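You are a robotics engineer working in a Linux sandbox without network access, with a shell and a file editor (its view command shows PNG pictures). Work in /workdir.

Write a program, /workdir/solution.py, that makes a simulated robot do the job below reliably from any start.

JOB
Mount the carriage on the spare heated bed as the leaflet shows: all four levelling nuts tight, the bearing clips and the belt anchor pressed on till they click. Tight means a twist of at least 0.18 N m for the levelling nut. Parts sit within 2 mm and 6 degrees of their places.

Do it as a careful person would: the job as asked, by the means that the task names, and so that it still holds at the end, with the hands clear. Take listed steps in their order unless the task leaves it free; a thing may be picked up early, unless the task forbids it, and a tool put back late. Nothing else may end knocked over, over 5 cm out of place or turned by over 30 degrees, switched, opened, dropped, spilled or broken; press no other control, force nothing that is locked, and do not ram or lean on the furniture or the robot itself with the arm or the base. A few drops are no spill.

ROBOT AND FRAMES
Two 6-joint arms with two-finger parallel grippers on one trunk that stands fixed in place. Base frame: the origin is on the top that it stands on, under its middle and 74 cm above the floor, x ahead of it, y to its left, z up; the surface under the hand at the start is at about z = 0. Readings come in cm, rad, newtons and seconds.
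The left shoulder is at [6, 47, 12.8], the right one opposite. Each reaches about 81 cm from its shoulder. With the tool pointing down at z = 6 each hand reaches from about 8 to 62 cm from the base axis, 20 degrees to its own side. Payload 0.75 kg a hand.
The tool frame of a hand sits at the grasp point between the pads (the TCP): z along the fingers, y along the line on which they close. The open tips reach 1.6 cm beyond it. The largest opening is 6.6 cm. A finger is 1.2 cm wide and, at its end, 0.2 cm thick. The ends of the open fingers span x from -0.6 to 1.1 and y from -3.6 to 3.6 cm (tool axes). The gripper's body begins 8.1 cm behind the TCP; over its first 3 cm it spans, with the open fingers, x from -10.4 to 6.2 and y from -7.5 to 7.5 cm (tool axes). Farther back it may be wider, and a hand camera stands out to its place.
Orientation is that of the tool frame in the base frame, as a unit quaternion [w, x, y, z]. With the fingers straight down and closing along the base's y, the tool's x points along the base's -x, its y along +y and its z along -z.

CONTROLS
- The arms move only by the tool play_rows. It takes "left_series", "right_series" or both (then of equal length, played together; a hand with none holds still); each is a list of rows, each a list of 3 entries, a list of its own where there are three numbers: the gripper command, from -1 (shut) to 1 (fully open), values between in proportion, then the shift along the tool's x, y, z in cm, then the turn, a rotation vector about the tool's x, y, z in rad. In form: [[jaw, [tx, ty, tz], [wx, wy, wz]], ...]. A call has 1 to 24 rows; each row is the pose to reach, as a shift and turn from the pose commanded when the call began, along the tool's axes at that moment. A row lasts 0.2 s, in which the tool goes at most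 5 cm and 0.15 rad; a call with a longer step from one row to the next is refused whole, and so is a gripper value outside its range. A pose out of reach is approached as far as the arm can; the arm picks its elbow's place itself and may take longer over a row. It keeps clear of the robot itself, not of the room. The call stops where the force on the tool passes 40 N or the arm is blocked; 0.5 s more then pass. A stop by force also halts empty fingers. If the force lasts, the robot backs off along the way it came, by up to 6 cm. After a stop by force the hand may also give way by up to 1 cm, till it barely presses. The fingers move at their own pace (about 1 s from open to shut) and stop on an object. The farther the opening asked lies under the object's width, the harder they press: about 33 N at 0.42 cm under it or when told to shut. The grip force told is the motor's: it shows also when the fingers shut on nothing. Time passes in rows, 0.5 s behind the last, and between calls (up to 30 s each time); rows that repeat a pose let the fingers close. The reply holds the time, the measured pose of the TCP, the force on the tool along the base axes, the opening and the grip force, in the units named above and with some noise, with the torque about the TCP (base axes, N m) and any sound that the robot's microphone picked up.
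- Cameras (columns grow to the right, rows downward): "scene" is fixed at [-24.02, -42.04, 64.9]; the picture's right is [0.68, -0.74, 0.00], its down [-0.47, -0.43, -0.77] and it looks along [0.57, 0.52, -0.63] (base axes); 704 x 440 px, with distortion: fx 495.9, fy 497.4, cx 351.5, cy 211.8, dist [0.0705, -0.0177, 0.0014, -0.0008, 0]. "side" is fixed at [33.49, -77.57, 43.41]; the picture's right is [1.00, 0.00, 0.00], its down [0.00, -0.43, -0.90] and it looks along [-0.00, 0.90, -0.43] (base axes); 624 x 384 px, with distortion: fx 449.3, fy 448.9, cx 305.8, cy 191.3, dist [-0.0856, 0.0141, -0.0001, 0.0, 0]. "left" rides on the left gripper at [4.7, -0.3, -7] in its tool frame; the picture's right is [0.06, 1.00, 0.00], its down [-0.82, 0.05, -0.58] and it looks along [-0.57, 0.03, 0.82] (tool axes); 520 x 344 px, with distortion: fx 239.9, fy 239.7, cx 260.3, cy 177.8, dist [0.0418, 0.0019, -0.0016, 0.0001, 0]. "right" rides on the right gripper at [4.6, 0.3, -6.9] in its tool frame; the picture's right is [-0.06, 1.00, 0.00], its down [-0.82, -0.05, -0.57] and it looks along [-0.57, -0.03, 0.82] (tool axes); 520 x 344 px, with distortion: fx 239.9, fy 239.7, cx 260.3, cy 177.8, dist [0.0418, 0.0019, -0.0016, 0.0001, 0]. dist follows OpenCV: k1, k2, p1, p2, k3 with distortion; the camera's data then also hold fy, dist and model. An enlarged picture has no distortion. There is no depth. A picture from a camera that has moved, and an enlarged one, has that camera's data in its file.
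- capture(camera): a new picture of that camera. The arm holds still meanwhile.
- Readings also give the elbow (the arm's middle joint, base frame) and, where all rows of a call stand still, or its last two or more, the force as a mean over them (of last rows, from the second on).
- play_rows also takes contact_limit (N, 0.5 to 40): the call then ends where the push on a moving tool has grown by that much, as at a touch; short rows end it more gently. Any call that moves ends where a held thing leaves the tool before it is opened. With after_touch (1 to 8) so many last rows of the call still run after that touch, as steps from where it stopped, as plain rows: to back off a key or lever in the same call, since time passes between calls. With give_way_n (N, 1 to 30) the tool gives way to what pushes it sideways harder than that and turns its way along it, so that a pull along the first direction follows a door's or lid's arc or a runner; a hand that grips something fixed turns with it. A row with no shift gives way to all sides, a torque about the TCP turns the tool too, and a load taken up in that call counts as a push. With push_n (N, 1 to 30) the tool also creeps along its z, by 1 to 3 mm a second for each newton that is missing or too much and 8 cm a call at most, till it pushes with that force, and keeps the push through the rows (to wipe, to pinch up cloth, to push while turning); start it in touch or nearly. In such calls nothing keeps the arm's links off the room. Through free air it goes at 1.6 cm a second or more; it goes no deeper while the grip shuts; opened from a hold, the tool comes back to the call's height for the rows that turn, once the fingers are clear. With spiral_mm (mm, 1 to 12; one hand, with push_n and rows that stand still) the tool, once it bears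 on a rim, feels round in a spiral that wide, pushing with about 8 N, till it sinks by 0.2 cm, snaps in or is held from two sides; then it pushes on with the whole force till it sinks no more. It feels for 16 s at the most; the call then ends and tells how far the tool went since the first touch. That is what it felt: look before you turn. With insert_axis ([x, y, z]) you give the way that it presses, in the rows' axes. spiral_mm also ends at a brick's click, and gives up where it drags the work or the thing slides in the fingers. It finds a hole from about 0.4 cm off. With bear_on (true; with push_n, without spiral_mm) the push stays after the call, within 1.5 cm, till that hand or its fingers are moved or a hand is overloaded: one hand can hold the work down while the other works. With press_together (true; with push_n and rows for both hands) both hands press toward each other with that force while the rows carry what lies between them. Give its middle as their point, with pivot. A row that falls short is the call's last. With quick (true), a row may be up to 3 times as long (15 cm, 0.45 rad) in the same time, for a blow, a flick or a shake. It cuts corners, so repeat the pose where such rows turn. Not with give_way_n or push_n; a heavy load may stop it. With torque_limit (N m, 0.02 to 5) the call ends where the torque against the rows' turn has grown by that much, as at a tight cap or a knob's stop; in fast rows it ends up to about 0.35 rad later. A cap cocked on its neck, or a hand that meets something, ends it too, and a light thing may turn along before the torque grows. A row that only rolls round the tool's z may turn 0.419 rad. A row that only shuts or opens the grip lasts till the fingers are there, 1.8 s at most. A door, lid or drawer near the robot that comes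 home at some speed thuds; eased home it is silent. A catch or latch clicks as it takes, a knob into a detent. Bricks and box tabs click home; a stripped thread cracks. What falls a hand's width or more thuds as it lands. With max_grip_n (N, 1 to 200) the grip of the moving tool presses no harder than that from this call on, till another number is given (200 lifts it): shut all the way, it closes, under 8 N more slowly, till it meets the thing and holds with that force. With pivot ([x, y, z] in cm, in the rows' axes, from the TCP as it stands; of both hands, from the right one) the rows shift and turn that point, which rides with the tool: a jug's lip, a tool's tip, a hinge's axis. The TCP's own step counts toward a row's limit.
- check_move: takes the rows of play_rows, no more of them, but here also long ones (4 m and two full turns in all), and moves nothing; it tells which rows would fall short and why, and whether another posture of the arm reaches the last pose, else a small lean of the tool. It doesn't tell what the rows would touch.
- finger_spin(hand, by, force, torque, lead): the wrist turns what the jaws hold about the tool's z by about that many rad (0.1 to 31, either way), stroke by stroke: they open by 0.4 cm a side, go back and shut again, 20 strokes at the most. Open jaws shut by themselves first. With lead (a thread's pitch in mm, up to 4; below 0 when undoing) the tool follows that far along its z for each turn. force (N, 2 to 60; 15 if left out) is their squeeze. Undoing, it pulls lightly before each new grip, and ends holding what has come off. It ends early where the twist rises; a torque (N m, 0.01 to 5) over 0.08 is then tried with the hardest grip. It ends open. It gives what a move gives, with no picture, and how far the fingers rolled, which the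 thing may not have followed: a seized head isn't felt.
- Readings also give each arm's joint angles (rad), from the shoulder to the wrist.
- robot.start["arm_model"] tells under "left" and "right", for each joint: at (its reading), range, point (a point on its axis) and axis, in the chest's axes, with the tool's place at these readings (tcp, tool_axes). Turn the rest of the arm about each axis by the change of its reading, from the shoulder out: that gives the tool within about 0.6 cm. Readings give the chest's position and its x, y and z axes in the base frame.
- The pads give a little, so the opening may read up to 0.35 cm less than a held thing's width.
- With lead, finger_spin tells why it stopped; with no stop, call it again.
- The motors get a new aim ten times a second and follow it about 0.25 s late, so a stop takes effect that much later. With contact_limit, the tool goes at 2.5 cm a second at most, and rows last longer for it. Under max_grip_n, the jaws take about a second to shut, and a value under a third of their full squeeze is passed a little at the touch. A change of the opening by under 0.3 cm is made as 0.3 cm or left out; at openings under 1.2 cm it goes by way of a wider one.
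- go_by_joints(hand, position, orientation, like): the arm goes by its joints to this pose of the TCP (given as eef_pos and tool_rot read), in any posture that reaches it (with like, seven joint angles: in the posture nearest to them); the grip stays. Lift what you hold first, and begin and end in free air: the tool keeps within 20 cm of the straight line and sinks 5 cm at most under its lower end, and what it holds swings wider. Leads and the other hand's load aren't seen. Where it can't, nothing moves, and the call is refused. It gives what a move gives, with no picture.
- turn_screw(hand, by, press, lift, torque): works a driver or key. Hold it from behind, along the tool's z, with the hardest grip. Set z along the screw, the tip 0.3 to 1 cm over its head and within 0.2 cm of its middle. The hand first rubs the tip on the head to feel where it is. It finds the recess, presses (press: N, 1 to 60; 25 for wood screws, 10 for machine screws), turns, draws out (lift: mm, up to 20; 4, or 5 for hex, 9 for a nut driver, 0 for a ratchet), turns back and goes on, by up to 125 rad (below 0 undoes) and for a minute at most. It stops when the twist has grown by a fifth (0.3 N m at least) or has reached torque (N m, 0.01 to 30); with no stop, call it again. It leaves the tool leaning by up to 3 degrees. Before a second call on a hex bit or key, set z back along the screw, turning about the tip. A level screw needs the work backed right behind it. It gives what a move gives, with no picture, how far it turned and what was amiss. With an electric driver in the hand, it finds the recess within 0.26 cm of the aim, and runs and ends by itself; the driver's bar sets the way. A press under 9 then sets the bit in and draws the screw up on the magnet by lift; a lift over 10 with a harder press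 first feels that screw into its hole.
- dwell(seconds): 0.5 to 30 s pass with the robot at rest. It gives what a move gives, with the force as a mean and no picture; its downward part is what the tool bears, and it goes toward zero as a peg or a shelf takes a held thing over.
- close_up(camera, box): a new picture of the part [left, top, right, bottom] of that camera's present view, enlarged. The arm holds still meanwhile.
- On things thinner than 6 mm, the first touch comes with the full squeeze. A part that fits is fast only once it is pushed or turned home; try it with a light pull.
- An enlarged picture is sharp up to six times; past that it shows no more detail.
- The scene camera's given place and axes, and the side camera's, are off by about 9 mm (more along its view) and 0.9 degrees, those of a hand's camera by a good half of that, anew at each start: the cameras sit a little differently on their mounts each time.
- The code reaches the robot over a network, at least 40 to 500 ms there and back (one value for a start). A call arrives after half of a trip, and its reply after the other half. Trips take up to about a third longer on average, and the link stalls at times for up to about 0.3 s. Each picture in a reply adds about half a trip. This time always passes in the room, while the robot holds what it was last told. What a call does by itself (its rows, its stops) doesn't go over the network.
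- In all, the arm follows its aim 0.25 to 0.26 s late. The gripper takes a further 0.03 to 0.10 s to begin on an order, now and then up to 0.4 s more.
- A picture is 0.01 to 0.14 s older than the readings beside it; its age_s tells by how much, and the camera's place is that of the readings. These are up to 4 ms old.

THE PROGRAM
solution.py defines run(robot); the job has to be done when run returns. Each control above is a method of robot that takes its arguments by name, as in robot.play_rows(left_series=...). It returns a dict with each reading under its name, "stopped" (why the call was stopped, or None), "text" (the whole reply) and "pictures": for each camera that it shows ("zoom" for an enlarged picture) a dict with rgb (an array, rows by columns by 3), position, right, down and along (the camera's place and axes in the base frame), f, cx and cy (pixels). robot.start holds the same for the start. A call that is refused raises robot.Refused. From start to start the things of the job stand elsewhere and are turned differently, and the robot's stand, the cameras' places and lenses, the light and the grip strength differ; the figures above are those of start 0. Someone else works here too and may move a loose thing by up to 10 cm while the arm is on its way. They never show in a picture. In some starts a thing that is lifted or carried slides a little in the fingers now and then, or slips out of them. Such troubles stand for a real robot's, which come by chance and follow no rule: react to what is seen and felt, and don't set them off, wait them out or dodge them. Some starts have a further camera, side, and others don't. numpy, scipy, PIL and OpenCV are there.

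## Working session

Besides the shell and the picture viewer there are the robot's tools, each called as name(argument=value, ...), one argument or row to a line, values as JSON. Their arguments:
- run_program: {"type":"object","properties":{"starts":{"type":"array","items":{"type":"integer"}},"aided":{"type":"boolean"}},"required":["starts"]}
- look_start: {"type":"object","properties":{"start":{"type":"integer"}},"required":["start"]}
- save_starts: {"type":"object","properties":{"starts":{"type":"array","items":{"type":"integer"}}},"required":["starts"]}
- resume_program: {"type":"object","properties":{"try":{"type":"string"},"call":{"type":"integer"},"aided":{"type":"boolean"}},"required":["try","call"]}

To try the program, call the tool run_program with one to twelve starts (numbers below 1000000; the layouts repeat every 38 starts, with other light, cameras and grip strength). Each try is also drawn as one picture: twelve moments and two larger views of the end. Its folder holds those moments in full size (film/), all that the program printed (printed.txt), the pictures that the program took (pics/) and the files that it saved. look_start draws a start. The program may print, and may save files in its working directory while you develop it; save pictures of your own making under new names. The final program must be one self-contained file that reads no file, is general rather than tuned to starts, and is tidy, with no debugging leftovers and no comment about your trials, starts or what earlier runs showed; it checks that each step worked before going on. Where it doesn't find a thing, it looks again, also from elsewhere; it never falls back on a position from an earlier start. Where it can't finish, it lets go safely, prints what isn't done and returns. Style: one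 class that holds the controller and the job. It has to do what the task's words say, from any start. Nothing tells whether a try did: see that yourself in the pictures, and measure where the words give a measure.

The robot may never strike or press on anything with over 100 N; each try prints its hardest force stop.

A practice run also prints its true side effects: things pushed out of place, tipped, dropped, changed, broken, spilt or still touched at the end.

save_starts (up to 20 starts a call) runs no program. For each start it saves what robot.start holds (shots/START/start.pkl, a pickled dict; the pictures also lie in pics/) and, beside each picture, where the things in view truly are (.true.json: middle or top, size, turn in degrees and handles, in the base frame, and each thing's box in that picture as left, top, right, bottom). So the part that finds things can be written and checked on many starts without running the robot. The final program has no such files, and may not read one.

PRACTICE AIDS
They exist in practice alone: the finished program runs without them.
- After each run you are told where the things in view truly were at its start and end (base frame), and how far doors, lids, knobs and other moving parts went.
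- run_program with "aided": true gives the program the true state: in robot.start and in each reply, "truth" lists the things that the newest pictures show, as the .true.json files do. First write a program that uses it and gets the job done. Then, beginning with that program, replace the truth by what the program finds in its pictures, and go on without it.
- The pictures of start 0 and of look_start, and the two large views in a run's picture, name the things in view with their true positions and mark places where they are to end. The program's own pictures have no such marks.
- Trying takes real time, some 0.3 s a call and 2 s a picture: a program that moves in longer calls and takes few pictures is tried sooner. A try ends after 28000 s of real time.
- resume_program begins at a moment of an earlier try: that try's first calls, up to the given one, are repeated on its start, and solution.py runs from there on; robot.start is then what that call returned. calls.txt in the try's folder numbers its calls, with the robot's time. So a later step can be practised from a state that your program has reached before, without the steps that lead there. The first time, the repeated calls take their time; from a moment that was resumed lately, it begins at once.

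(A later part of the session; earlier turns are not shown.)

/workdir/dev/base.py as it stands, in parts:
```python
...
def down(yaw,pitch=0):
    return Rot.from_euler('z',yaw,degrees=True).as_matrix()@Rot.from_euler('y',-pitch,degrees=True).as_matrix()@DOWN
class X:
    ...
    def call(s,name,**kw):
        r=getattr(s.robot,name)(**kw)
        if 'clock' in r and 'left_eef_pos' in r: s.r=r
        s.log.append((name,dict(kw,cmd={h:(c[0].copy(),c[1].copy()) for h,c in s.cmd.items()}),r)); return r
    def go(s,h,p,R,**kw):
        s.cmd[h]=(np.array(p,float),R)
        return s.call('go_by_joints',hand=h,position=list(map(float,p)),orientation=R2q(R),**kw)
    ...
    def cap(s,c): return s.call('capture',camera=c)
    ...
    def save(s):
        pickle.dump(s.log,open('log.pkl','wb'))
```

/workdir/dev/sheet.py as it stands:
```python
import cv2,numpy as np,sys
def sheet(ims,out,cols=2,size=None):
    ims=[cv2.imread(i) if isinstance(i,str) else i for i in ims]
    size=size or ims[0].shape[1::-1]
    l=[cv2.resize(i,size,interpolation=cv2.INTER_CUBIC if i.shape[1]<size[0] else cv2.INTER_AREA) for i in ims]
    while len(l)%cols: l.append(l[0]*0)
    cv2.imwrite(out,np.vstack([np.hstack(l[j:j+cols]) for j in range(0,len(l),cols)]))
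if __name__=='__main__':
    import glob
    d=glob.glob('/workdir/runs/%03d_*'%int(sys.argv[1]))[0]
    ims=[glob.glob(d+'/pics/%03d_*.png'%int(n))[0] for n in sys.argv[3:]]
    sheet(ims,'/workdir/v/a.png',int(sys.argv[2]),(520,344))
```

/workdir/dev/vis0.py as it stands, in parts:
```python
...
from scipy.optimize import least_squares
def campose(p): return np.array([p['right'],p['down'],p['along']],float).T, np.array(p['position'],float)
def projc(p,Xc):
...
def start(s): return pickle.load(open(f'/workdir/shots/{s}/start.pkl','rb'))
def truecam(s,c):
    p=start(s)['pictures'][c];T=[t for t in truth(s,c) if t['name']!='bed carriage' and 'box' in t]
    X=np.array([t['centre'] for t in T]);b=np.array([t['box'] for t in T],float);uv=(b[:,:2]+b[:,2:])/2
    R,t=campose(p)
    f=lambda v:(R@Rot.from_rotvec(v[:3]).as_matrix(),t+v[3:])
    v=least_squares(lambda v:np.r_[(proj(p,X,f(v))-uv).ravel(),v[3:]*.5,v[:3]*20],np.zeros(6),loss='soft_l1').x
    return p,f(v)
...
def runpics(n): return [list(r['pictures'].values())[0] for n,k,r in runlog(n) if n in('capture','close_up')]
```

```bash
cd /workdir; cat > dev/geo.py <<'E'
import numpy as np, cv2
from scipy.spatial.transform import Rotation as Rot
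def pose(R=np.eye(3),p=(0,0,0)):
    T=np.eye(4);T[:3,:3]=R;T[:3,3]=p;return T
def inv(T): return pose(T[:3,:3].T,-T[:3,:3].T@T[:3,3])
def apply(T,P): return P@T[:3,:3].T+T[:3,3]
def twist(v): return pose(Rot.from_rotvec(v[3:]).as_matrix(),v[:3])
def untwist(T): return np.r_[T[:3,3],Rot.from_matrix(T[:3,:3]).as_rotvec()]
def unit(v): return v/np.linalg.norm(v,axis=-1,keepdims=True)
COL={'wood':(190,135,85),'nest':(225,175,105),'red':(190,40,55),'black':(50,48,48),'steel':(170,165,160),'spacer':(125,48,35),'yellow':(235,200,50),'orange':(230,105,25),'blue':(55,85,190),'hole':(35,20,15)}
MATS=list(COL); COLS=np.array([COL[m] for m in MATS],float)
def box(x0,x1,y0,y1,z0,z1,m):
    x0,x1=sorted((x0,x1));y0,y1=sorted((y0,y1))
    return np.array([[x0,y0,z0],[x1,y0,z0],[x1,y1,z0],[x0,y1,z0]],float),np.array([0,0,z1-z0],float),m
def cyl(x,y,r,z0,z1,m,n=24):
    a=(np.arange(n)+.5)*2*np.pi/n; r=r*(1+np.pi**2/n**2/3)
    return np.c_[x+r*np.cos(a),y+r*np.sin(a),np.full(n,z0)],np.array([0,0,z1-z0],float),m
class Model:
    def __init__(s,solids):
        F=max(len(b) for b,_,_ in solids)+2
        s.N=np.zeros((len(solids),F,3));s.D=np.ones((len(solids),F));s.mat=np.array([MATS.index(m) for _,_,m in solids]+[0])
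        A=[];B=[];E=[];s.C=[]
        for k,(b,e,m) in enumerate(solids):
            n=len(b);nx=np.roll(b,-1,0);c=b.mean(0)+e/2;s.C.append(c)
            up=np.cross(b[1]-b[0],b[2]-b[1])
            N=unit(np.r_[np.cross(nx-b,e),[up,up]]);P=np.r_[b,[b[0],b[0]+e]]
            N*=np.sign(((P-c)*N).sum(1))[:,None]
            s.N[k,:n+2]=N;s.D[k,:n+2]=(N*P).sum(1)
            i=np.arange(n)
            A+=[b,b+e,b];B+=[nx,nx+e,b+e]
            E+=[np.c_[i*0+k,i,i*0+n],np.c_[i*0+k,i,i*0+n+1],np.c_[i*0+k,i,(i-1)%n]]
        s.A=np.concatenate(A);s.B=np.concatenate(B);s.E=np.concatenate(E);s.C=np.array(s.C)
    def cast(s,eye,P):
        d=(P-eye).astype(np.float32);num=(s.D-s.N@eye).astype(np.float32);den=np.einsum('sfk,nk->nsf',s.N.astype(np.float32),d,optimize=True)
        den=np.where(np.abs(den)<1e-9,np.float32(1e-9),den);t=num/den
        t0=np.where(den<0,t,0).max(2);t1=np.where(den>0,t,1e9).min(2)
        t0=np.where(t0<t1,t0,np.inf)
        return np.where(np.isfinite(t0.min(1)),t0.argmin(1),-1)
    def outline(s,eye,step,gap):
        front=s.N@eye>s.D
        e=np.flatnonzero(front[s.E[:,0],s.E[:,1]]!=front[s.E[:,0],s.E[:,2]])
        L=np.linalg.norm(s.B[e]-s.A[e],axis=1);n=np.maximum(1,np.round(L/step)).astype(int)
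        u=(np.concatenate([np.arange(k) for k in n])+.5)/np.repeat(n,n);e=np.repeat(e,n)
        P=s.A[e]+u[:,None]*(s.B[e]-s.A[e]);out=unit(np.cross(s.B[e]-s.A[e],P-eye));k=s.E[e,0]
        out*=np.sign(((P-s.C[k])*out).sum(1))[:,None]
        g=gap*np.linalg.norm(P-eye,axis=1)[:,None]*out
        a,b,c=s.cast(eye,P-g*.02),s.cast(eye,P+g*.1),s.cast(eye,P+g)
        ok=(a==k)&(s.mat[b]!=s.mat[k])&(s.mat[b]==s.mat[c])
        return dict(P=P[ok],out=out[ok],inner=s.mat[k[ok]],outer=s.mat[b[ok]],e=e[ok],u=u[ok],k=k[ok])
class View:
    def __init__(s,p):
        s.rgb=np.ascontiguousarray(p['rgb']);s.im=s.rgb.astype(np.float32);s.f=np.array([p['f'],p.get('fy',p['f'])]);s.c=np.array([p['cx'],p['cy']])
        s.dist=np.zeros(5) if p.get('dist') is None else np.array(p['dist'],float)
        R=Rot.from_matrix(np.array([p['right'],p['down'],p['along']],float).T).as_matrix()
        s.T=pose(R,p['position']);s.h,s.w=s.rgb.shape[:2];s.free=np.ones((s.h,s.w),bool)
    def px(s,X):
        z=np.maximum(X[...,2],1e-3);x=np.clip(X[...,0]/z,-2,2);y=np.clip(X[...,1]/z,-2,2)
        k1,k2,p1,p2,k3=s.dist;r=x*x+y*y;g=1+r*(k1+r*(k2+r*k3))
        return np.stack([x*g+2*p1*x*y+p2*(r+2*x*x),y*g+p1*(r+2*y*y)+2*p2*x*y],-1)*s.f+s.c
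    def sample(s,uv,im=None):
        uv=uv.astype(np.float32);return cv2.remap(s.im if im is None else im,uv[...,0],uv[...,1],cv2.INTER_LINEAR,borderMode=cv2.BORDER_REPLICATE)
    def sees(s,uv):
        ok=(uv[...,0]>2)&(uv[...,0]<s.w-3)&(uv[...,1]>2)&(uv[...,1]<s.h-3)
        i=np.round(uv).astype(int);return ok&s.free[np.clip(i[...,1],0,s.h-1),np.clip(i[...,0],0,s.w-1)]
def measure(v,T,o,reach):
    """T: model in camera frame"""
    X=apply(T,o['P']);uv=v.px(X);n=unit(v.px(apply(T,o['P']+.01*o['out']))-uv)
    t=np.cross(o['out'],o['P']-inv(T)[:3,3]);t=unit(v.px(apply(T,o['P']+.01*unit(t)))-uv)
    n=unit(n-(n*t).sum(1)[:,None]*t)
    s=np.arange(-reach-1.5,reach+1.51,.5)
    G=uv[:,None]+s[None,:,None]*n[:,None]
    prof=sum(v.sample(G+k*t[:,None]) for k in(-1,0,1))/3
    w=unit(COLS[o['inner']]-COLS[o['outer']])
    f=(prof*w[:,None]).sum(2)
    g=(f[:,:-4]+f[:,1:-3]-f[:,3:-1]-f[:,4:])/3;s=s[2:-2]
    peak=np.zeros(g.shape,bool);peak[:,1:-1]=(g[:,1:-1]>=g[:,:-2])&(g[:,1:-1]>g[:,2:])
    sc=np.where(peak,g,0)*np.exp(-.5*(s/reach)**2)
    j=np.clip(sc.argmax(1),1,len(s)-2);i=np.arange(len(j));a,b,c=g[i,j-1],g[i,j],g[i,j+1]
    off=s[j]+.25*(a-c)/np.minimum(a-2*b+c,-1e-6)
    seen=v.sees(uv)&v.sees(uv+off[:,None]*n)&(X[:,2]>1)
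    good=seen&(sc.max(1)>3)
    return dict(o,uv=uv,n=n,off=off,at=uv+off[:,None]*n,g=b,seen=seen,good=good)
def sel(m,k): return {a:b[k] for a,b in m.items()}
def track(v,model,T,reaches=(12,6,3,2),step=.4,keep=None,sig=(1,1,1,.1,.1,.1)):
    T0=T
    for reach in reaches:
        o=model.outline(inv(T)[:3,3],step,2/v.f[0])
        if keep: o=sel(o,keep(o))
        M=measure(v,T,o,reach);m=sel(M,M['good'])
        for it in range(6):
            res=lambda T:((v.px(apply(T,m['P']))-m['at'])*m['n']).sum(1)
            r=res(T);J=np.array([(res(T@twist(np.eye(6)[i]*1e-4))-r)/1e-4 for i in range(6)]).T
            c=max(reach/2/(1+it),.5);w=1/(1+(r/c)**2)**2
            W=np.diag(1/np.array(sig)**2)
            T=T@twist(-np.linalg.solve(J.T@(w[:,None]*J)+W,J.T@(w*r)+W@untwist(inv(T0)@T)))
    r=res(T);m['r']=r
    return T,m,(np.abs(r)<1).sum()/max(1,M['seen'].sum())
def draw(v,m,k=2,T=None):
    im=cv2.resize(v.rgb[...,::-1],None,fx=k,fy=k,interpolation=cv2.INTER_CUBIC);im=(255*(im/255.)**.75).astype(np.uint8)
    im[~cv2.resize(v.free.astype(np.uint8),None,fx=k,fy=k,interpolation=0).astype(bool),1]//=2
    uv=m['at']+m['r'][:,None]*m['n']
    for p,r in zip(uv,m['r']): cv2.circle(im,tuple(np.round(((p+.5)*k-.5)*16).astype(int)),18,(0,255,0) if abs(r)<1 else (255,0,255),-1,cv2.LINE_AA,4)
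    return im
E
cat > dev/fitgeo.py <<'E'
import sys; sys.path.insert(0,'/workdir/dev')
from vis0 import *
from geo import *
from sheet import sheet
Q4=[(a,b) for a in(-1,1) for b in(-1,1)]
def carriage(g):
    t=g['t'];S=[box(-g['bar_l'],g['bar_l'],-g['bar'],g['bar'],-t,0,'black'),box(-g['px'],g['px'],-g['py'],g['py'],0,g['pz'],'steel')]
    for a in(-1,1): S+=[box(-11.1,11.1,a*g['rin'],a*8.6,-t,0,'black'),box(a*g['c0'],a*g['c1'],-7,7,-t,0,'black')]
    for a,b in Q4:
        x,y=a*g['cx'],b*g['cy']
        S+=[cyl(a*g['hx'],b*g['hy'],g['hr'],-.01,.002,'hole',16)]
        for c in(-1,1):
            S+=[box(x+c*g['r0'],x+c*g['r1'],y-g['rl'],y+g['rl'],0,g['rz'],'steel'),box(x-g['sl'],x+g['sl'],y+c*g['s0'],y+c*g['s1'],0,g['sz'],'steel')]
            for d in(-1,1): S+=[box(x+c*g['n0'],x+c*g['n1'],y+d*g['m0'],y+d*g['m1'],0,g['nz'],'steel')]
    return Model(S)
GC=dict(t=.4,bar_l=4,bar=1.4,px=.8,py=.5,pz=.9,rin=6.4,c0=3.5,c1=6.9,cx=5.2,cy=3.4,hx=10.05,hy=7.55,hr=.28,r0=.8,r1=1.1,rl=1.2,rz=.6,sl=1.,s0=1.25,s1=1.45,sz=.4,n0=1.15,n1=1.5,m0=.87,m1=1.2,nz=.6)
def fingers(v,p,wd=6.6):
    base=np.array([[0,170],[186,122],[191,150],[118,344],[402,344],[340,157],[345,131],[520,177],[520,344],[0,344]],float)
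    uv=(base-[260.3,177.8])/239.9*v.f+v.c
    m=np.zeros((v.h,v.w),np.uint8);cv2.fillPoly(m,[np.round(uv).astype(np.int32)],1);v.free=m==0
def joint(views,Ts,build,g,free,reaches,keep=None,step=.3):
    g=dict(g);Ts=list(Ts)
    for reach in reaches:
        mod=build(g);ms=[]
        for v,T in zip(views,Ts):
            o=mod.outline(inv(T)[:3,3],step*min(1,np.linalg.norm(T[:3,3])/v.f[0]/.06),1.5/v.f[0])
            if keep:o=sel(o,keep(o))
            m=measure(v,T,o,reach*(1+v.f[0]/480)/1.5//.5*.5);ms.append(sel(m,m['good']))
        def res(x):
            mo=build(dict(g,**{k:g[k]+d for k,d in zip(free,x)}));R=[]
            for i,(v,T,m) in enumerate(zip(views,Ts,ms)):
                P=mo.A[m['e']]+m['u'][:,None]*(mo.B[m['e']]-mo.A[m['e']])
                R.append(((v.px(apply(T@twist(x[len(free)+6*i:][:6]),P))-m['at'])*m['n']).sum(1))
            return R
        r=least_squares(lambda x:np.r_[np.concatenate(res(x)),x[:len(free)]*3],np.zeros(len(free)+6*len(Ts)),loss='cauchy',f_scale=max(.5,reach/5),max_nfev=8)
        for m,rr in zip(ms,res(r.x)): m['r']=rr
        g.update({k:g[k]+d for k,d in zip(free,r.x)});Ts=[T@twist(r.x[len(free)+6*i:][:6]) for i,T in enumerate(Ts)]
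    print({k:round(float(g[k]),3) for k in free},[round(float(np.median(np.abs(m['r']))),2) for m in ms])
    return g,Ts,ms
if __name__=='__main__':
    P4=runpics(4);P5=runpics(5)
    ps=[P4[6],P4[7],P4[8],P4[10],P5[0],P5[1],P5[2],P5[3],P5[4],P5[5]]
    views=[View(p) for p in ps];Ts=[];mod=carriage(GC)
    for i,v in enumerate(views):
        fingers(v,None)
        if v.f[0]>250: Ts.append(Ts[-1]);continue
        best=None
        for dx in(-.8,0,.8):
          for dy in (-.8,0,.8):
            T=inv(v.T@twist(np.r_[0,0,0,np.radians([1.8,-.6,-.4])]))@pose(p=[35.9+dx,36.7+dy,1.6])
            r=track(v,mod,T,(16,10,6,3,2),keep=lambda o:o['inner']==3)
            if best is None or r[2]>best[2]: best=r
        Ts.append(best[0]);print(i,best[2])
    g,Ts,ms=joint(views,Ts,carriage,GC,[k for k in GC if k!='bar_l'],(4,3,2,2))
    pickle.dump((g,Ts),open('dev/gc.pkl','wb'))
    sheet([draw(views[i],ms[i]) for i in(1,3,5,9)],'v/a.png',2,(780,516))
E
time python3 dev/fitgeo.py
```

```text
0 0.8695652173913043
2 0.6891891891891891
3 0.6938775510204082
4 0.8100558659217877
6 0.6753246753246753
8 0.8325581395348837
{'t': 0.339, 'bar': 1.382, 'px': 0.753, 'py': 0.463, 'pz': 0.927, 'rin': 6.435, 'c0': 3.52, 'c1': 6.917, 'cx': 5.223, 'cy': 3.413, 'hx': 10.014, 'hy': 7.498, 'hr': 0.282, 'r0': 0.86, 'r1': 1.041, 'rl': 1.194, 'rz': 0.837, 'sl': 1.07, 's0': 1.291, 's1': 1.48, 'sz': 0.335, 'n0': 1.168, 'n1': 1.463, 'm0': 0.896, 'm1': 1.205, 'nz': 0.533} [0.2, 0.21, 0.16, 0.21, 0.18, 0.24, 0.18, 0.11, 0.2, 0.16]/workdir/dev/geo.py:9: RuntimeWarning: invalid value encountered in divide
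  def unit(v): return v/np.linalg.norm(v,axis=-1,keepdims=True)
/workdir/dev/geo.py:64: RuntimeWarning: invalid value encountered in cast
  i=np.round(uv).astype(int);return ok&s.free[np.clip(i[...,1],0,s.h-1),np.clip(i[...,0],0,s.w-1)]

real	0m31.652s
user	0m39.704s
sys	0m1.524s
```

View /workdir/v/a.png

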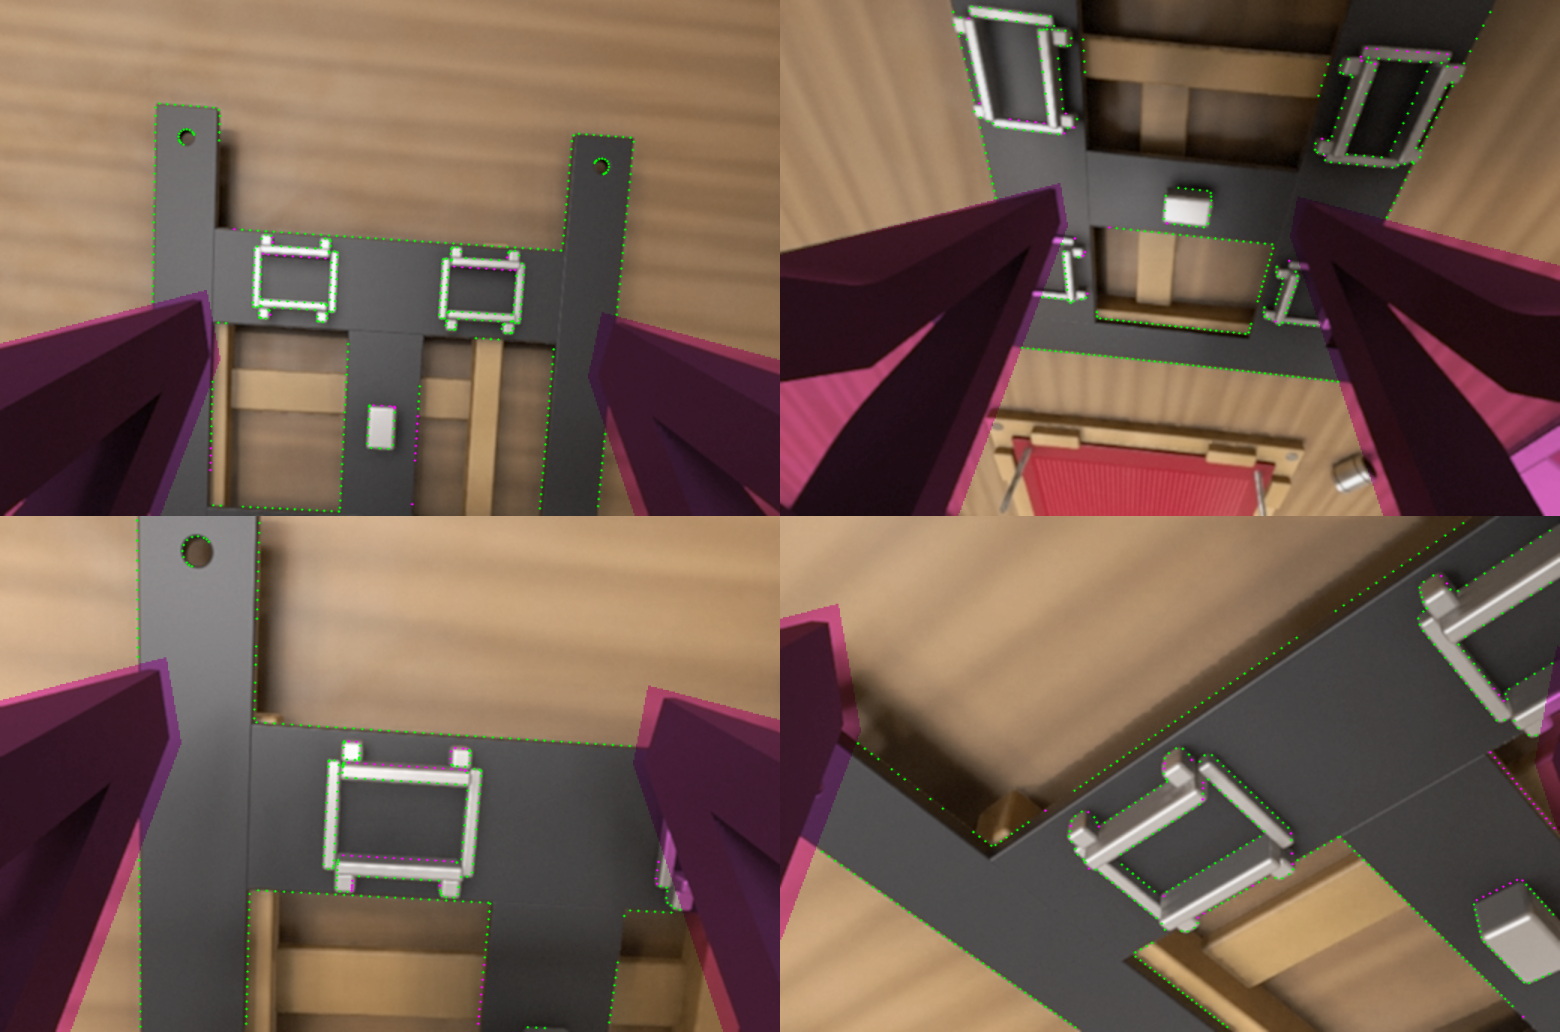

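```bash
cd /workdir; cat > dev/fitbed.py <<'E'
from fitgeo import *
import warnings; warnings.simplefilter('ignore')
def bed(g):
    t=g['t'];S=[box(-g['bx'],g['bx'],-g['by'],g['by'],-t,0,'red'),box(-g['nx'],g['nx'],-g['ny'],g['ny'],-t-g['nt'],-t,'nest')]
    for a,b in Q4:
        S+=[cyl(a*10,b*7.5,g['sr'],0,g['sh'],'steel',12),cyl(a*g['wx'],b*g['wy'],g['wr'],-t,-t+.05,'steel',16)]
        S+=[box(a*g['a0'],a*g['a1'],b*(g['by']+g['gap']),b*g['a2'],-t,g['bz'],'nest'),box(a*(g['bx']+g['gap']),a*g['b2'],b*g['b0'],b*g['b1'],-t,g['bz'],'nest')]
    return Model(S)
GB=dict(t=.3,bx=10.9,by=8.4,nx=12.4,ny=9.9,nt=.6,sr=.2,sh=3.6,wx=11.85,wy=9.4,wr=.35,a0=6.1,a1=9.5,a2=9.9,b0=4.1,b1=7.1,b2=12.3,gap=.05,bz=.2)
if __name__=='__main__':
    P4=runpics(4);P5=runpics(5)
    ps=[P4[4],P4[5],P5[6],P5[7],P5[8],P5[9],P4[1]]
    views=[View(p) for p in ps];Ts=[];mod=bed(GB)
    B=pose(Rot.from_euler('z',90,degrees=True).as_matrix(),[34.8,8.3,.9])
    for i,v in enumerate(views):
        fingers(v,None)
        if v.f[0]>250: Ts.append(Ts[-1]);continue
        best=None
        for dx in(-.8,0,.8):
          for dy in (-.8,0,.8):
            T=inv(v.T@twist(np.r_[0,0,0,np.radians([1.8,-.6,-.4])]))@pose(p=[dx,dy,0])@B
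            r=track(v,mod,T,(16,10,6,3,2),keep=lambda o:o['inner']!=1)
            if best is None or r[2]>best[2]: best=r
        Ts.append(best[0]);print(i,best[2],np.degrees(untwist(inv(v.T)@B@inv(best[0]))[3:]))
    for n in (14,17):
        j=json.load(open('runs/003_start0/pics/%03d_zoom.json'%n));j['rgb']=cv2.imread('runs/003_start0/pics/%03d_zoom.png'%n)[...,::-1]
        v=View(j);_,(R,t)=truecam(0,'scene' if n==14 else 'side')
        r=track(v,mod,inv(pose(R,t))@B,(16,10,6,3,2),keep=lambda o:o['inner']!=1,sig=(1,1,1,.01,.01,.01));print(r[2]);views.append(v);Ts.append(r[0])
    g,Ts,ms=joint(views,Ts,bed,GB,[k for k in GB],(4,3,2,2))
    print(pose(R,t)@Ts[-1])
    sheet([draw(views[i],ms[i]) for i in(1,3,5,7)],'v/a.png',2,(780,516))
E
cd dev; time python3 - <<'E'
import os; os.chdir('/workdir')
import sys; sys.path.insert(0,'/workdir/dev')
exec(open('dev/fitbed.py').read())
E
```

```text
0 0.6436781609195402 [1.438 0.512 0.97 ]
2 0.792 [ 1.955  0.243 -0.395]
4 0.8 [2.135 0.174 0.443]
6 0.7175572519083969 [2.035 0.787 0.889]
0.7210031347962382
0.6128048780487805
{'t': 0.288, 'bx': 10.955, 'by': 8.463, 'nx': 12.405, 'ny': 9.927, 'nt': 0.177, 'sr': 0.194, 'sh': 3.334, 'wx': 11.777, 'wy': 9.282, 'wr': 0.38, 'a0': 6.067, 'a1': 9.422, 'a2': 9.728, 'b0': 4.058, 'b1': 6.929, 'b2': 12.21, 'gap': 0.15, 'bz': 0.3} [0.13, 0.12, 0.19, 0.33, 0.14, 0.28, 0.11, 0.16, 0.21]
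[[-0.    -1.     0.    34.771]
 [ 1.    -0.     0.002  7.934]
 [-0.002  0.     1.     1.189]
 [ 0.     0.     0.     1.   ]]
real	0m18.782s
user	0m22.202s
sys	0m0.589s
```

View /workdir/v/a.png

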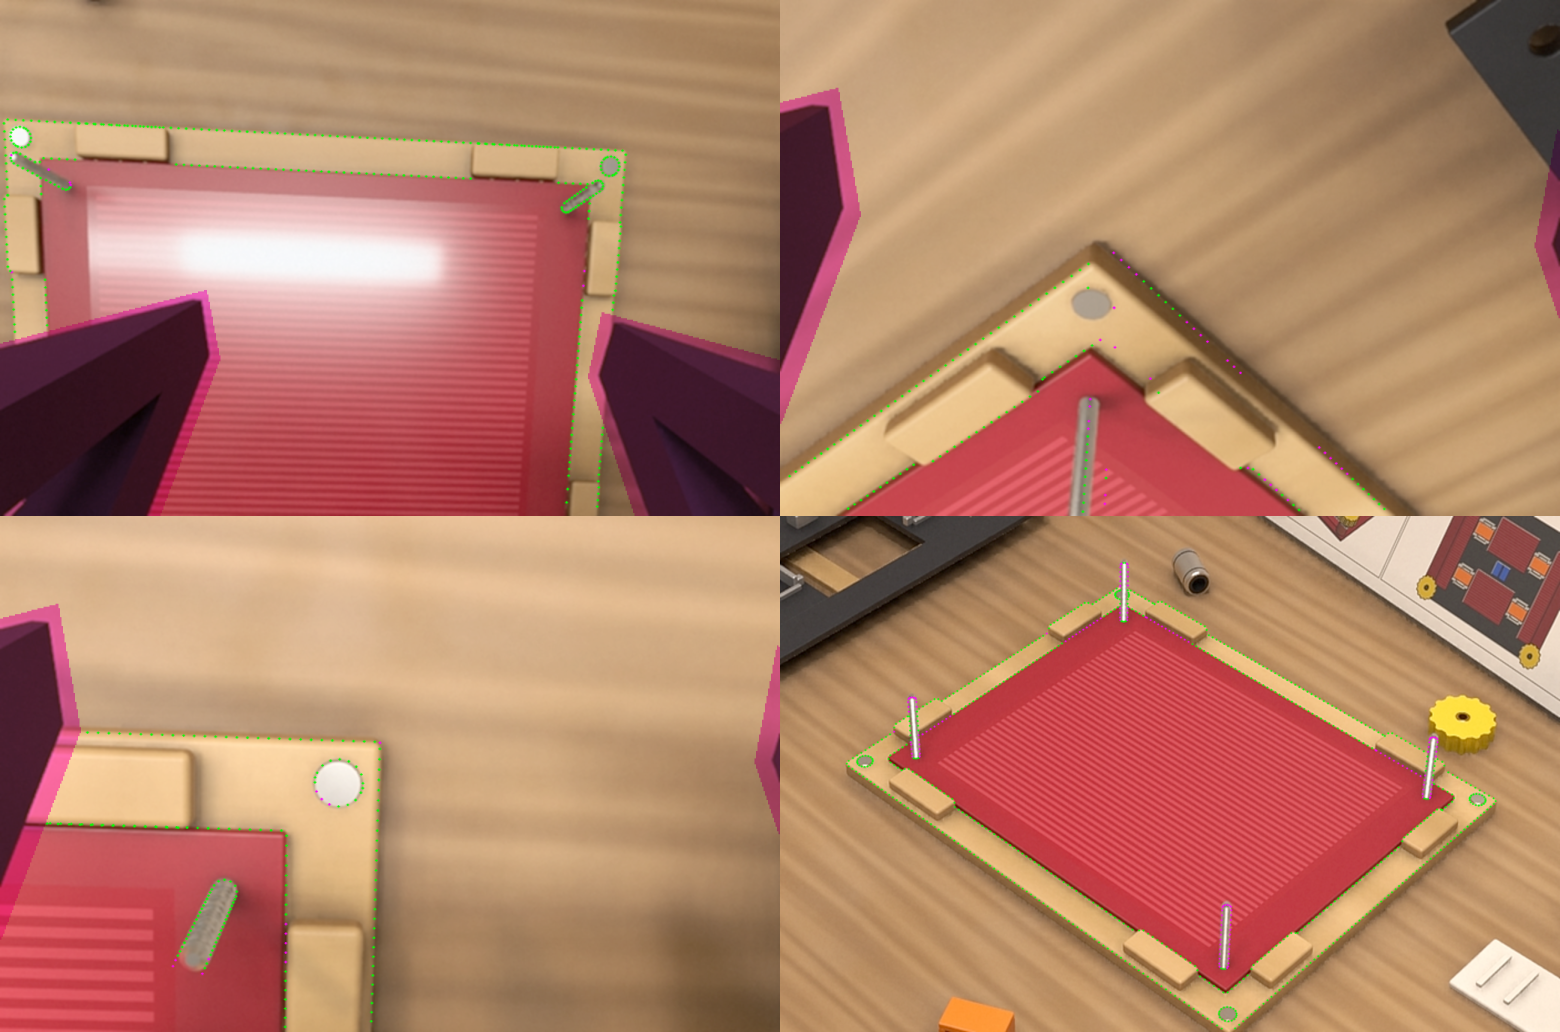

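```bash
cd /workdir; cat > dev/kin.py <<'E'
from geo import *
SIGN={'left':1,'right':-1}
def chain(h):
    s=SIGN[h]
    ax=np.array([[0,0,-s],[0,1,0],[0,1,0],[0,0,-s],[0,1,0],[0,0,-s]],float)
    off=np.array([[6,47*s,12.8],[0,0,0],[5.95,0,30],[0,0,20],[0,0,10],[0,0,10.475]],float)
    return ax,off
def fk(h,q):
    ax,off=chain(h);T=np.eye(4);F=[]
    for a,o,t in zip(ax,off,q):
        T=T@pose(Rot.from_rotvec(a*t).as_matrix(),o);F.append(T)
    T=T@pose(p=[0,0,9.5])
    J=np.array([np.r_[np.cross(f[:3,:3]@a,T[:3,3]-f[:3,3]),f[:3,:3]@a] for f,a in zip(F,ax)]).T
    return T,J,F
def ik(h,T):
    s=SIGN[h];w=T[:3,3]-19.975*T[:3,2]-[6,47*s,12.8];r=np.hypot(w[0],w[1]);d=np.hypot(r,w[2]);a=np.hypot(5.95,30);b=30;ph=np.arctan2(5.95,30)
    c=(d*d-a*a-b*b)/(2*a*b)
    if abs(c)>1: return None
    e=np.arccos(c);q0=-s*np.arctan2(w[1],w[0]);q1=np.arctan2(r,w[2])-np.arctan2(b*np.sin(e),a+b*np.cos(e))-ph;q2=e+ph
    R=(Rot.from_euler('z',-s*q0)*Rot.from_euler('y',q1+q2)).as_matrix().T@T[:3,:3]
    x,y,z=Rot.from_matrix(R).as_euler('ZYZ')
    return np.array([q0,q1,q2,-s*x,y,-s*z])
def Q(r,h): return np.array(r[h+'_joint angles'])[[0,1,3,4,5,6]]
E
cat > solution.py <<'E'
import sys; sys.path.insert(0,'/workdir/dev')
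from base import *
from kin import *
def run(robot):
    x=X(robot);rng=np.random.default_rng(int(robot.start['left_eef_pos'][0]*100))
    bed=np.array([34.8,8.3,.9])
    for h,o in (('left','right'),('right','left')):
        x.go(o,[22,48*SIGN[o],28],down(0))
        P=[]
        while len(P)<36:
            p=np.array([rng.uniform(18,46),rng.uniform(-3,32) if h=='left' else rng.uniform(-28,10),rng.uniform(9,24)])
            R=Rot.from_rotvec(np.r_[rng.normal(size=2)*.22,0]).as_matrix()@down(rng.uniform(-180,180))
            T=pose(R,p);q=ik(h,T)
            if q is None or q[2]<.4 or abs(q[5])>2.9 or abs(q[3])>1.4 or q[4]>2.1 or q[4]<.4: continue
            tail=apply(T,np.array([-10.4,0,-9]))
            if tail[0]>54 or tail[2]<13 or np.hypot(*tail[:2])<16: continue
            cam=apply(T,np.array([4.7,0,-7]));d=R.T@(bed-cam)
            Rc=np.array([[0,1,0],[-.82,0,-.57],[-.57,0,.82]]);d=Rc@d
            if d[2]<12 or abs(d[0]/d[2])>.3 or not -.5<d[1]/d[2]<-.1: continue
            P.append((q[5],p,R))
        P.sort(key=lambda a:a[0]+rng.normal()*.4)
        for _,p,R in P:
            try: x.go(h,p,R)
            except robot.Refused as e: print('refused',e);continue
            x.call('dwell',seconds=.5)
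            x.cap(h)
    x.save()
E
python3 - <<'E'
import sys; sys.path.insert(0,'/workdir/dev')
from base import *
from kin import *
r=pickle.load(open('shots/0/start.pkl','rb'))
for h in('left','right'):
    T,J,F=fk(h,Q(r,h));print(T[:3,3],r[h+'_eef_pos'],ik(h,T),Q(r,h))
E
```

```text
[32.979 12.868 24.239] [33.01, 12.89, 24.21] [0.901 0.281 1.148 0.002 1.724 0.899] [0.901 0.281 1.148 0.002 1.724 0.899]
[ 31.69  -15.798  21.5  ] [31.73, -15.79, 21.5] [0.881 0.159 1.412 0.002 1.581 0.883] [0.881 0.159 1.412 0.002 1.581 0.883]
```

run_program(
  starts=[0,3,4],
)

```text
start 0: the program ran to its end; ended at 225 s after 218 calls; force stops 0; side effects: none; picture: runs/006_start0/film.png
truly, at the start (base frame, cm): bed carriage middle [35.9, 36.7, 1.9], turned 180.0 degrees; silicone spacer middle [19.2, -1.1, 0.9], turned 89.0 degrees; linear bearing middle [22.8, -21.1, 0.7], turned 86.0 degrees; silicone spacer middle [45.9, -17.6, 0.9], turned 175.0 degrees; linear bearing middle [41.6, -12.2, 0.7], turned 26.0 degrees; silicone spacer middle [8.8, -14.0, 0.9], turned -115.0 degrees; linear bearing middle [48.3, 18.5, 0.7], turned -29.0 degrees; silicone spacer middle [23.2, -14.0, 0.9], turned -141.0 degrees; linear bearing middle [55.9, -11.7, 0.7], turned 67.0 degrees; levelling nut middle [48.4, 0.2, 0.5], turned -101.0 degrees; levelling nut middle [21.1, -31.1, 0.5], turned 8.0 degrees; levelling nut middle [54.4, -17.6, 0.5], turned 127.0 degrees; levelling nut middle [46.4, -23.8, 0.5], turned -53.0 degrees; bearing clip middle [17.3, 3.2, 1.0], turned -65.0 degrees; bearing clip middle [22.3, -7.3, 1.0], turned -76.0 degrees; bearing clip middle [19.1, -16.5, 1.0], turned -76.0 degrees
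truly, at the end (base frame, cm): bed carriage middle [35.9, 36.7, 1.9], turned 180.0 degrees; silicone spacer middle [19.2, -1.1, 0.9], turned 89.0 degrees; linear bearing middle [22.8, -21.1, 0.7], turned 86.0 degrees; silicone spacer middle [45.9, -17.6, 0.9], turned 175.0 degrees; linear bearing middle [41.6, -12.2, 0.7], turned 26.0 degrees; silicone spacer middle [8.8, -14.0, 0.9], turned -115.0 degrees; linear bearing middle [48.3, 18.5, 0.7], turned -29.0 degrees; silicone spacer middle [23.2, -14.0, 0.9], turned -141.0 degrees; linear bearing middle [55.9, -11.7, 0.7], turned 67.0 degrees; levelling nut middle [48.4, 0.2, 0.5], turned -101.0 degrees; levelling nut middle [21.1, -31.1, 0.5], turned 8.0 degrees; levelling nut middle [54.4, -17.6, 0.5], turned 127.0 degrees; levelling nut middle [46.4, -23.8, 0.5], turned -53.0 degrees; bearing clip middle [17.3, 3.2, 1.0], turned -65.0 degrees; bearing clip middle [22.3, -7.3, 1.0], turned -76.0 degrees; bearing clip middle [19.1, -16.5, 1.0], turned -76.0 degrees

start 3: the program ran to its end; ended at 207 s after 218 calls; force stops 0; side effects: none; picture: runs/006_start3/film.png
truly, at the start (base frame, cm): bed carriage middle [35.4, 41.1, 1.9], turned 136.0 degrees; silicone spacer middle [50.8, -14.3, 0.9], turned -128.0 degrees; linear bearing middle [18.7, 12.9, 0.7], turned 5.0 degrees; silicone spacer middle [49.9, -35.7, 0.9], turned -125.0 degrees; linear bearing middle [28.6, -13.6, 0.7], turned 18.0 degrees; silicone spacer middle [26.4, -20.2, 0.9], turned 85.0 degrees; linear bearing middle [4.8, -18.8, 0.7], turned 168.0 degrees; silicone spacer middle [24.0, -8.0, 0.9], turned -145.0 degrees; linear bearing middle [14.5, -7.2, 0.7], turned 6.0 degrees; levelling nut middle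 [49.9, 4.7, 0.5], turned 66.0 degrees; levelling nut middle [48.2, 21.2, 0.5], turned -77.0 degrees; levelling nut middle [43.0, -12.8, 0.5], turned -66.0 degrees; levelling nut middle [49.6, -7.4, 0.5], turned 84.0 degrees; bearing clip middle [39.5, -24.7, 1.0], turned -5.0 degrees; bearing clip middle [19.9, -16.8, 1.0], turned -103.0 degrees; bearing clip middle [61.5, -14.3, 1.0], turned -30.0 degrees
truly, at the end (base frame, cm): bed carriage middle [35.4, 41.1, 1.9], turned 136.0 degrees; silicone spacer middle [50.8, -14.3, 0.9], turned -128.0 degrees; linear bearing middle [18.7, 12.9, 0.7], turned 5.0 degrees; silicone spacer middle [49.9, -35.7, 0.9], turned -125.0 degrees; linear bearing middle [28.6, -13.6, 0.7], turned 18.0 degrees; silicone spacer middle [26.4, -20.2, 0.9], turned 85.0 degrees; linear bearing middle [4.8, -18.8, 0.7], turned 168.0 degrees; silicone spacer middle [24.0, -8.0, 0.9], turned -145.0 degrees; linear bearing middle [14.5, -7.2, 0.7], turned 6.0 degrees; levelling nut middle [49.9, 4.7, 0.5], turned 66.0 degrees; levelling nut middle [48.2, 21.2, 0.5], turned -77.0 degrees; levelling nut middle [43.0, -12.8, 0.5], turned -66.0 degrees; levelling nut middle [49.6, -7.4, 0.5], turned 84.0 degrees; bearing clip middle [39.5, -24.7, 1.0], turned -5.0 degrees; bearing clip middle [19.9, -16.8, 1.0], turned -103.0 degrees; bearing clip middle [61.5, -14.3, 1.0], turned -30.0 degrees

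start 4: the program ran to its end; ended at 258 s after 218 calls; force stops 0; side effects: none; picture: runs/006_start4/film.png
truly, at the start (base frame, cm): bed carriage middle [29.1, 41.6, 1.5], turned 165.0 degrees; silicone spacer middle [13.8, 7.4, 0.9], turned -135.0 degrees; linear bearing middle [27.4, -14.4, 0.7], turned 135.0 degrees; silicone spacer middle [18.9, 6.2, 0.9], turned 130.0 degrees; linear bearing middle [47.2, -7.4, 0.7], turned -159.0 degrees; silicone spacer middle [17.5, -25.8, 0.9], turned -17.0 degrees; linear bearing middle [21.6, -16.9, 0.7], turned -44.0 degrees; silicone spacer middle [46.1, -25.2, 0.9], turned 97.0 degrees; linear bearing middle [52.5, 0.8, 0.7], turned -25.0 degrees; levelling nut middle [44.8, -15.6, 0.5], turned -22.0 degrees; levelling nut middle [17.7, 17.1, 0.5], turned -131.0 degrees; levelling nut middle [6.9, -12.5, 0.5], turned 23.0 degrees; levelling nut middle [51.9, -26.2, 0.5], turned 155.0 degrees; bearing clip middle [64.9, -19.3, 1.0], turned 165.0 degrees; bearing clip middle [48.5, 15.6, 1.0], turned -146.0 degrees; bearing clip middle [25.5, -8.5, 1.0], turned 125.0 degrees
truly, at the end (base frame, cm): bed carriage middle [29.1, 41.6, 1.5], turned 165.0 degrees; silicone spacer middle [13.8, 7.4, 0.9], turned -135.0 degrees; linear bearing middle [27.4, -14.4, 0.7], turned 135.0 degrees; silicone spacer middle [18.9, 6.2, 0.9], turned 130.0 degrees; linear bearing middle [47.2, -7.4, 0.7], turned -159.0 degrees; silicone spacer middle [17.5, -25.8, 0.9], turned -17.0 degrees; linear bearing middle [21.6, -16.9, 0.7], turned -44.0 degrees; silicone spacer middle [46.1, -25.2, 0.9], turned 97.0 degrees; linear bearing middle [52.5, 0.8, 0.7], turned -25.0 degrees; levelling nut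 middle [44.8, -15.6, 0.5], turned -22.0 degrees; levelling nut middle [17.7, 17.1, 0.5], turned -131.0 degrees; levelling nut middle [6.9, -12.5, 0.5], turned 23.0 degrees; levelling nut middle [51.9, -26.2, 0.5], turned 155.0 degrees; bearing clip middle [64.9, -19.3, 1.0], turned 165.0 degrees; bearing clip middle [48.5, 15.6, 1.0], turned -146.0 degrees; bearing clip middle [25.5, -8.5, 1.0], turned 125.0 degrees
```

```bash
cd /workdir; ls runs
```

```text
003_start0
004_start0
005_start0
006_start0
006_start3
006_start4
```

```bash
cd /workdir; python3 - <<'E'
import re
s=open('dev/geo.py').read()
a=s.index("    def cast(s,eye,P):");b=s.index("class View:")
s=s[:a]+'''    def cast(s,eye,P):
        d=(P-eye).astype(np.float32);num=(s.D-s.N@eye).astype(np.float32)
        den=(d@s.N.reshape(-1,3).T.astype(np.float32)).reshape(len(d),*s.D.shape)
        den[den==0]=1e-9;t=num/den
        t0=np.where(den<0,t,0);face=t0.argmax(2);t0=t0.max(2);t1=np.where(den>0,t,1e9).min(2)
        t0=np.where((t0<t1)&(t0>0),t0,np.inf);k=t0.argmin(1);i=np.arange(len(k));hit=np.isfinite(t0[i,k])
        return np.where(hit,k,-1),np.where(hit,.55+.45*np.clip(s.N[k,face[i,k],2],0,1),1)
    def outline(s,eye,step,gap):
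        front=s.N@eye>s.D;f0,f1=front[s.E[:,0],s.E[:,1]],front[s.E[:,0],s.E[:,2]]
        z0,z1=s.N[s.E[:,0],s.E[:,1],2],s.N[s.E[:,0],s.E[:,2],2]
        e=np.flatnonzero((f0!=f1)|(f0&f1&(np.abs(z0-z1)>.7)))
        L=np.linalg.norm(s.B[e]-s.A[e],axis=1);n=np.maximum(1,np.round(L/step)).astype(int)
        u=(np.concatenate([np.arange(k) for k in n])+.5)/np.repeat(n,n);e=np.repeat(e,n)
        P=s.A[e]+u[:,None]*(s.B[e]-s.A[e]);out=unit(np.cross(s.B[e]-s.A[e],P-eye));k=s.E[e,0]
        out*=np.where(((P-s.C[k])*out).sum(1)<0,-1,1)[:,None]
        g=gap*np.linalg.norm(P-eye,axis=1)[:,None]*out
        (a,sa),(b,sb),(c,sc),(d,sd)=[s.cast(eye,P+g*f) for f in(-.1,.1,1,-1)]
        ci,co=COLS[s.mat[a]]*sa[:,None],COLS[s.mat[b]]*sb[:,None]
        ok=(a==k)&(s.mat[b]==s.mat[c])&(np.abs(sb-sc)<.2)&(s.mat[d]==s.mat[a])&(np.abs(sa-sd)<.2)&(np.linalg.norm(ci-co,axis=1)>45)
        return dict(P=P[ok],out=out[ok],inner=s.mat[k[ok]],outer=s.mat[b[ok]],w=unit((ci-co)[ok]),e=e[ok],u=u[ok],k=k[ok])
'''+s[b:]
s=s.replace("w=unit(COLS[o['inner']]-COLS[o['outer']])","w=o['w']")
open('dev/geo.py','w').write(s)
E
cat > dev/fb2.py <<'E'
import os; os.chdir('/workdir')
from fitbed import *
P4=runpics(4);P5=runpics(5)
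ps=[P4[4],P4[5],P5[6],P5[7],P5[8],P5[9],P4[1]]
GB.update(t=.3,bx=11,by=8.5,nx=12.45,ny=9.95,nt=.6,sh=3.4,wx=11.8,wy=9.3,wr=.4,a0=6.,a1=9.4,a2=9.8,b0=4,b1=7,b2=12.3,gap=.1,bz=.3)
views=[View(p) for p in ps];Ts=[];mod=bed(GB)
B=pose(Rot.from_euler('z',90,degrees=True).as_matrix(),[34.8,8.3,.9])
for i,v in enumerate(views):
    fingers(v,None)
    if v.f[0]>250: Ts.append(Ts[-1]);continue
    best=None
    for dx in(-.8,0,.8):
      for dy in (-.8,0,.8):
        T=inv(v.T@twist(np.r_[0,0,0,np.radians([1.8,.3,.4])]))@pose(p=[dx,dy,0])@B
        r=track(v,mod,T,(10,6,3,2),keep=lambda o:o['inner']!=1)
        r=track(v,mod,r[0],(3,2))
        if best is None or r[2]>best[2]: best=r
    Ts.append(best[0]);print(i,best[2],np.degrees(untwist(inv(v.T)@B@inv(best[0]))[3:]))
for n in (14,17):
    j=json.load(open('runs/003_start0/pics/%03d_zoom.json'%n));j['rgb']=cv2.imread('runs/003_start0/pics/%03d_zoom.png'%n)[...,::-1]
    v=View(j);_,(R,t)=truecam(0,'scene' if n==14 else 'side')
    r=track(v,mod,inv(pose(R,t))@B,(16,10,6,3,2),keep=lambda o:o['inner']!=1,sig=(1,1,1,.01,.01,.01));print(r[2]);views.append(v);Ts.append(r[0])
g,Ts,ms=joint(views,Ts,bed,GB,[k for k in GB],(4,3,2,2))
sheet([draw(views[i],ms[i]) for i in(1,3,7,8)],'v/a.png',2,(780,516))
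E
cd dev; python3 fb2.py
```

```text
0 0.9803921568627451 [1.547 0.352 0.973]
2 0.8638613861386139 [ 1.54   0.283 -0.267]
4 0.9125 [1.924 0.777 0.531]
6 0.985981308411215 [1.995 1.252 1.232]
0.8915343915343915
0.85
{'t': 0.333, 'bx': 10.956, 'by': 8.47, 'nx': 12.47, 'ny': 9.968, 'nt': 0.713, 'sr': 0.196, 'sh': 3.382, 'wx': 11.796, 'wy': 9.297, 'wr': 0.393, 'a0': 6.03, 'a1': 9.471, 'a2': 9.764, 'b0': 4.038, 'b1': 6.993, 'b2': 12.261, 'gap': 0.104, 'bz': 0.256} [0.16, 0.21, 0.24, 0.4, 0.16, 0.29, 0.09, 0.22, 0.23]
```

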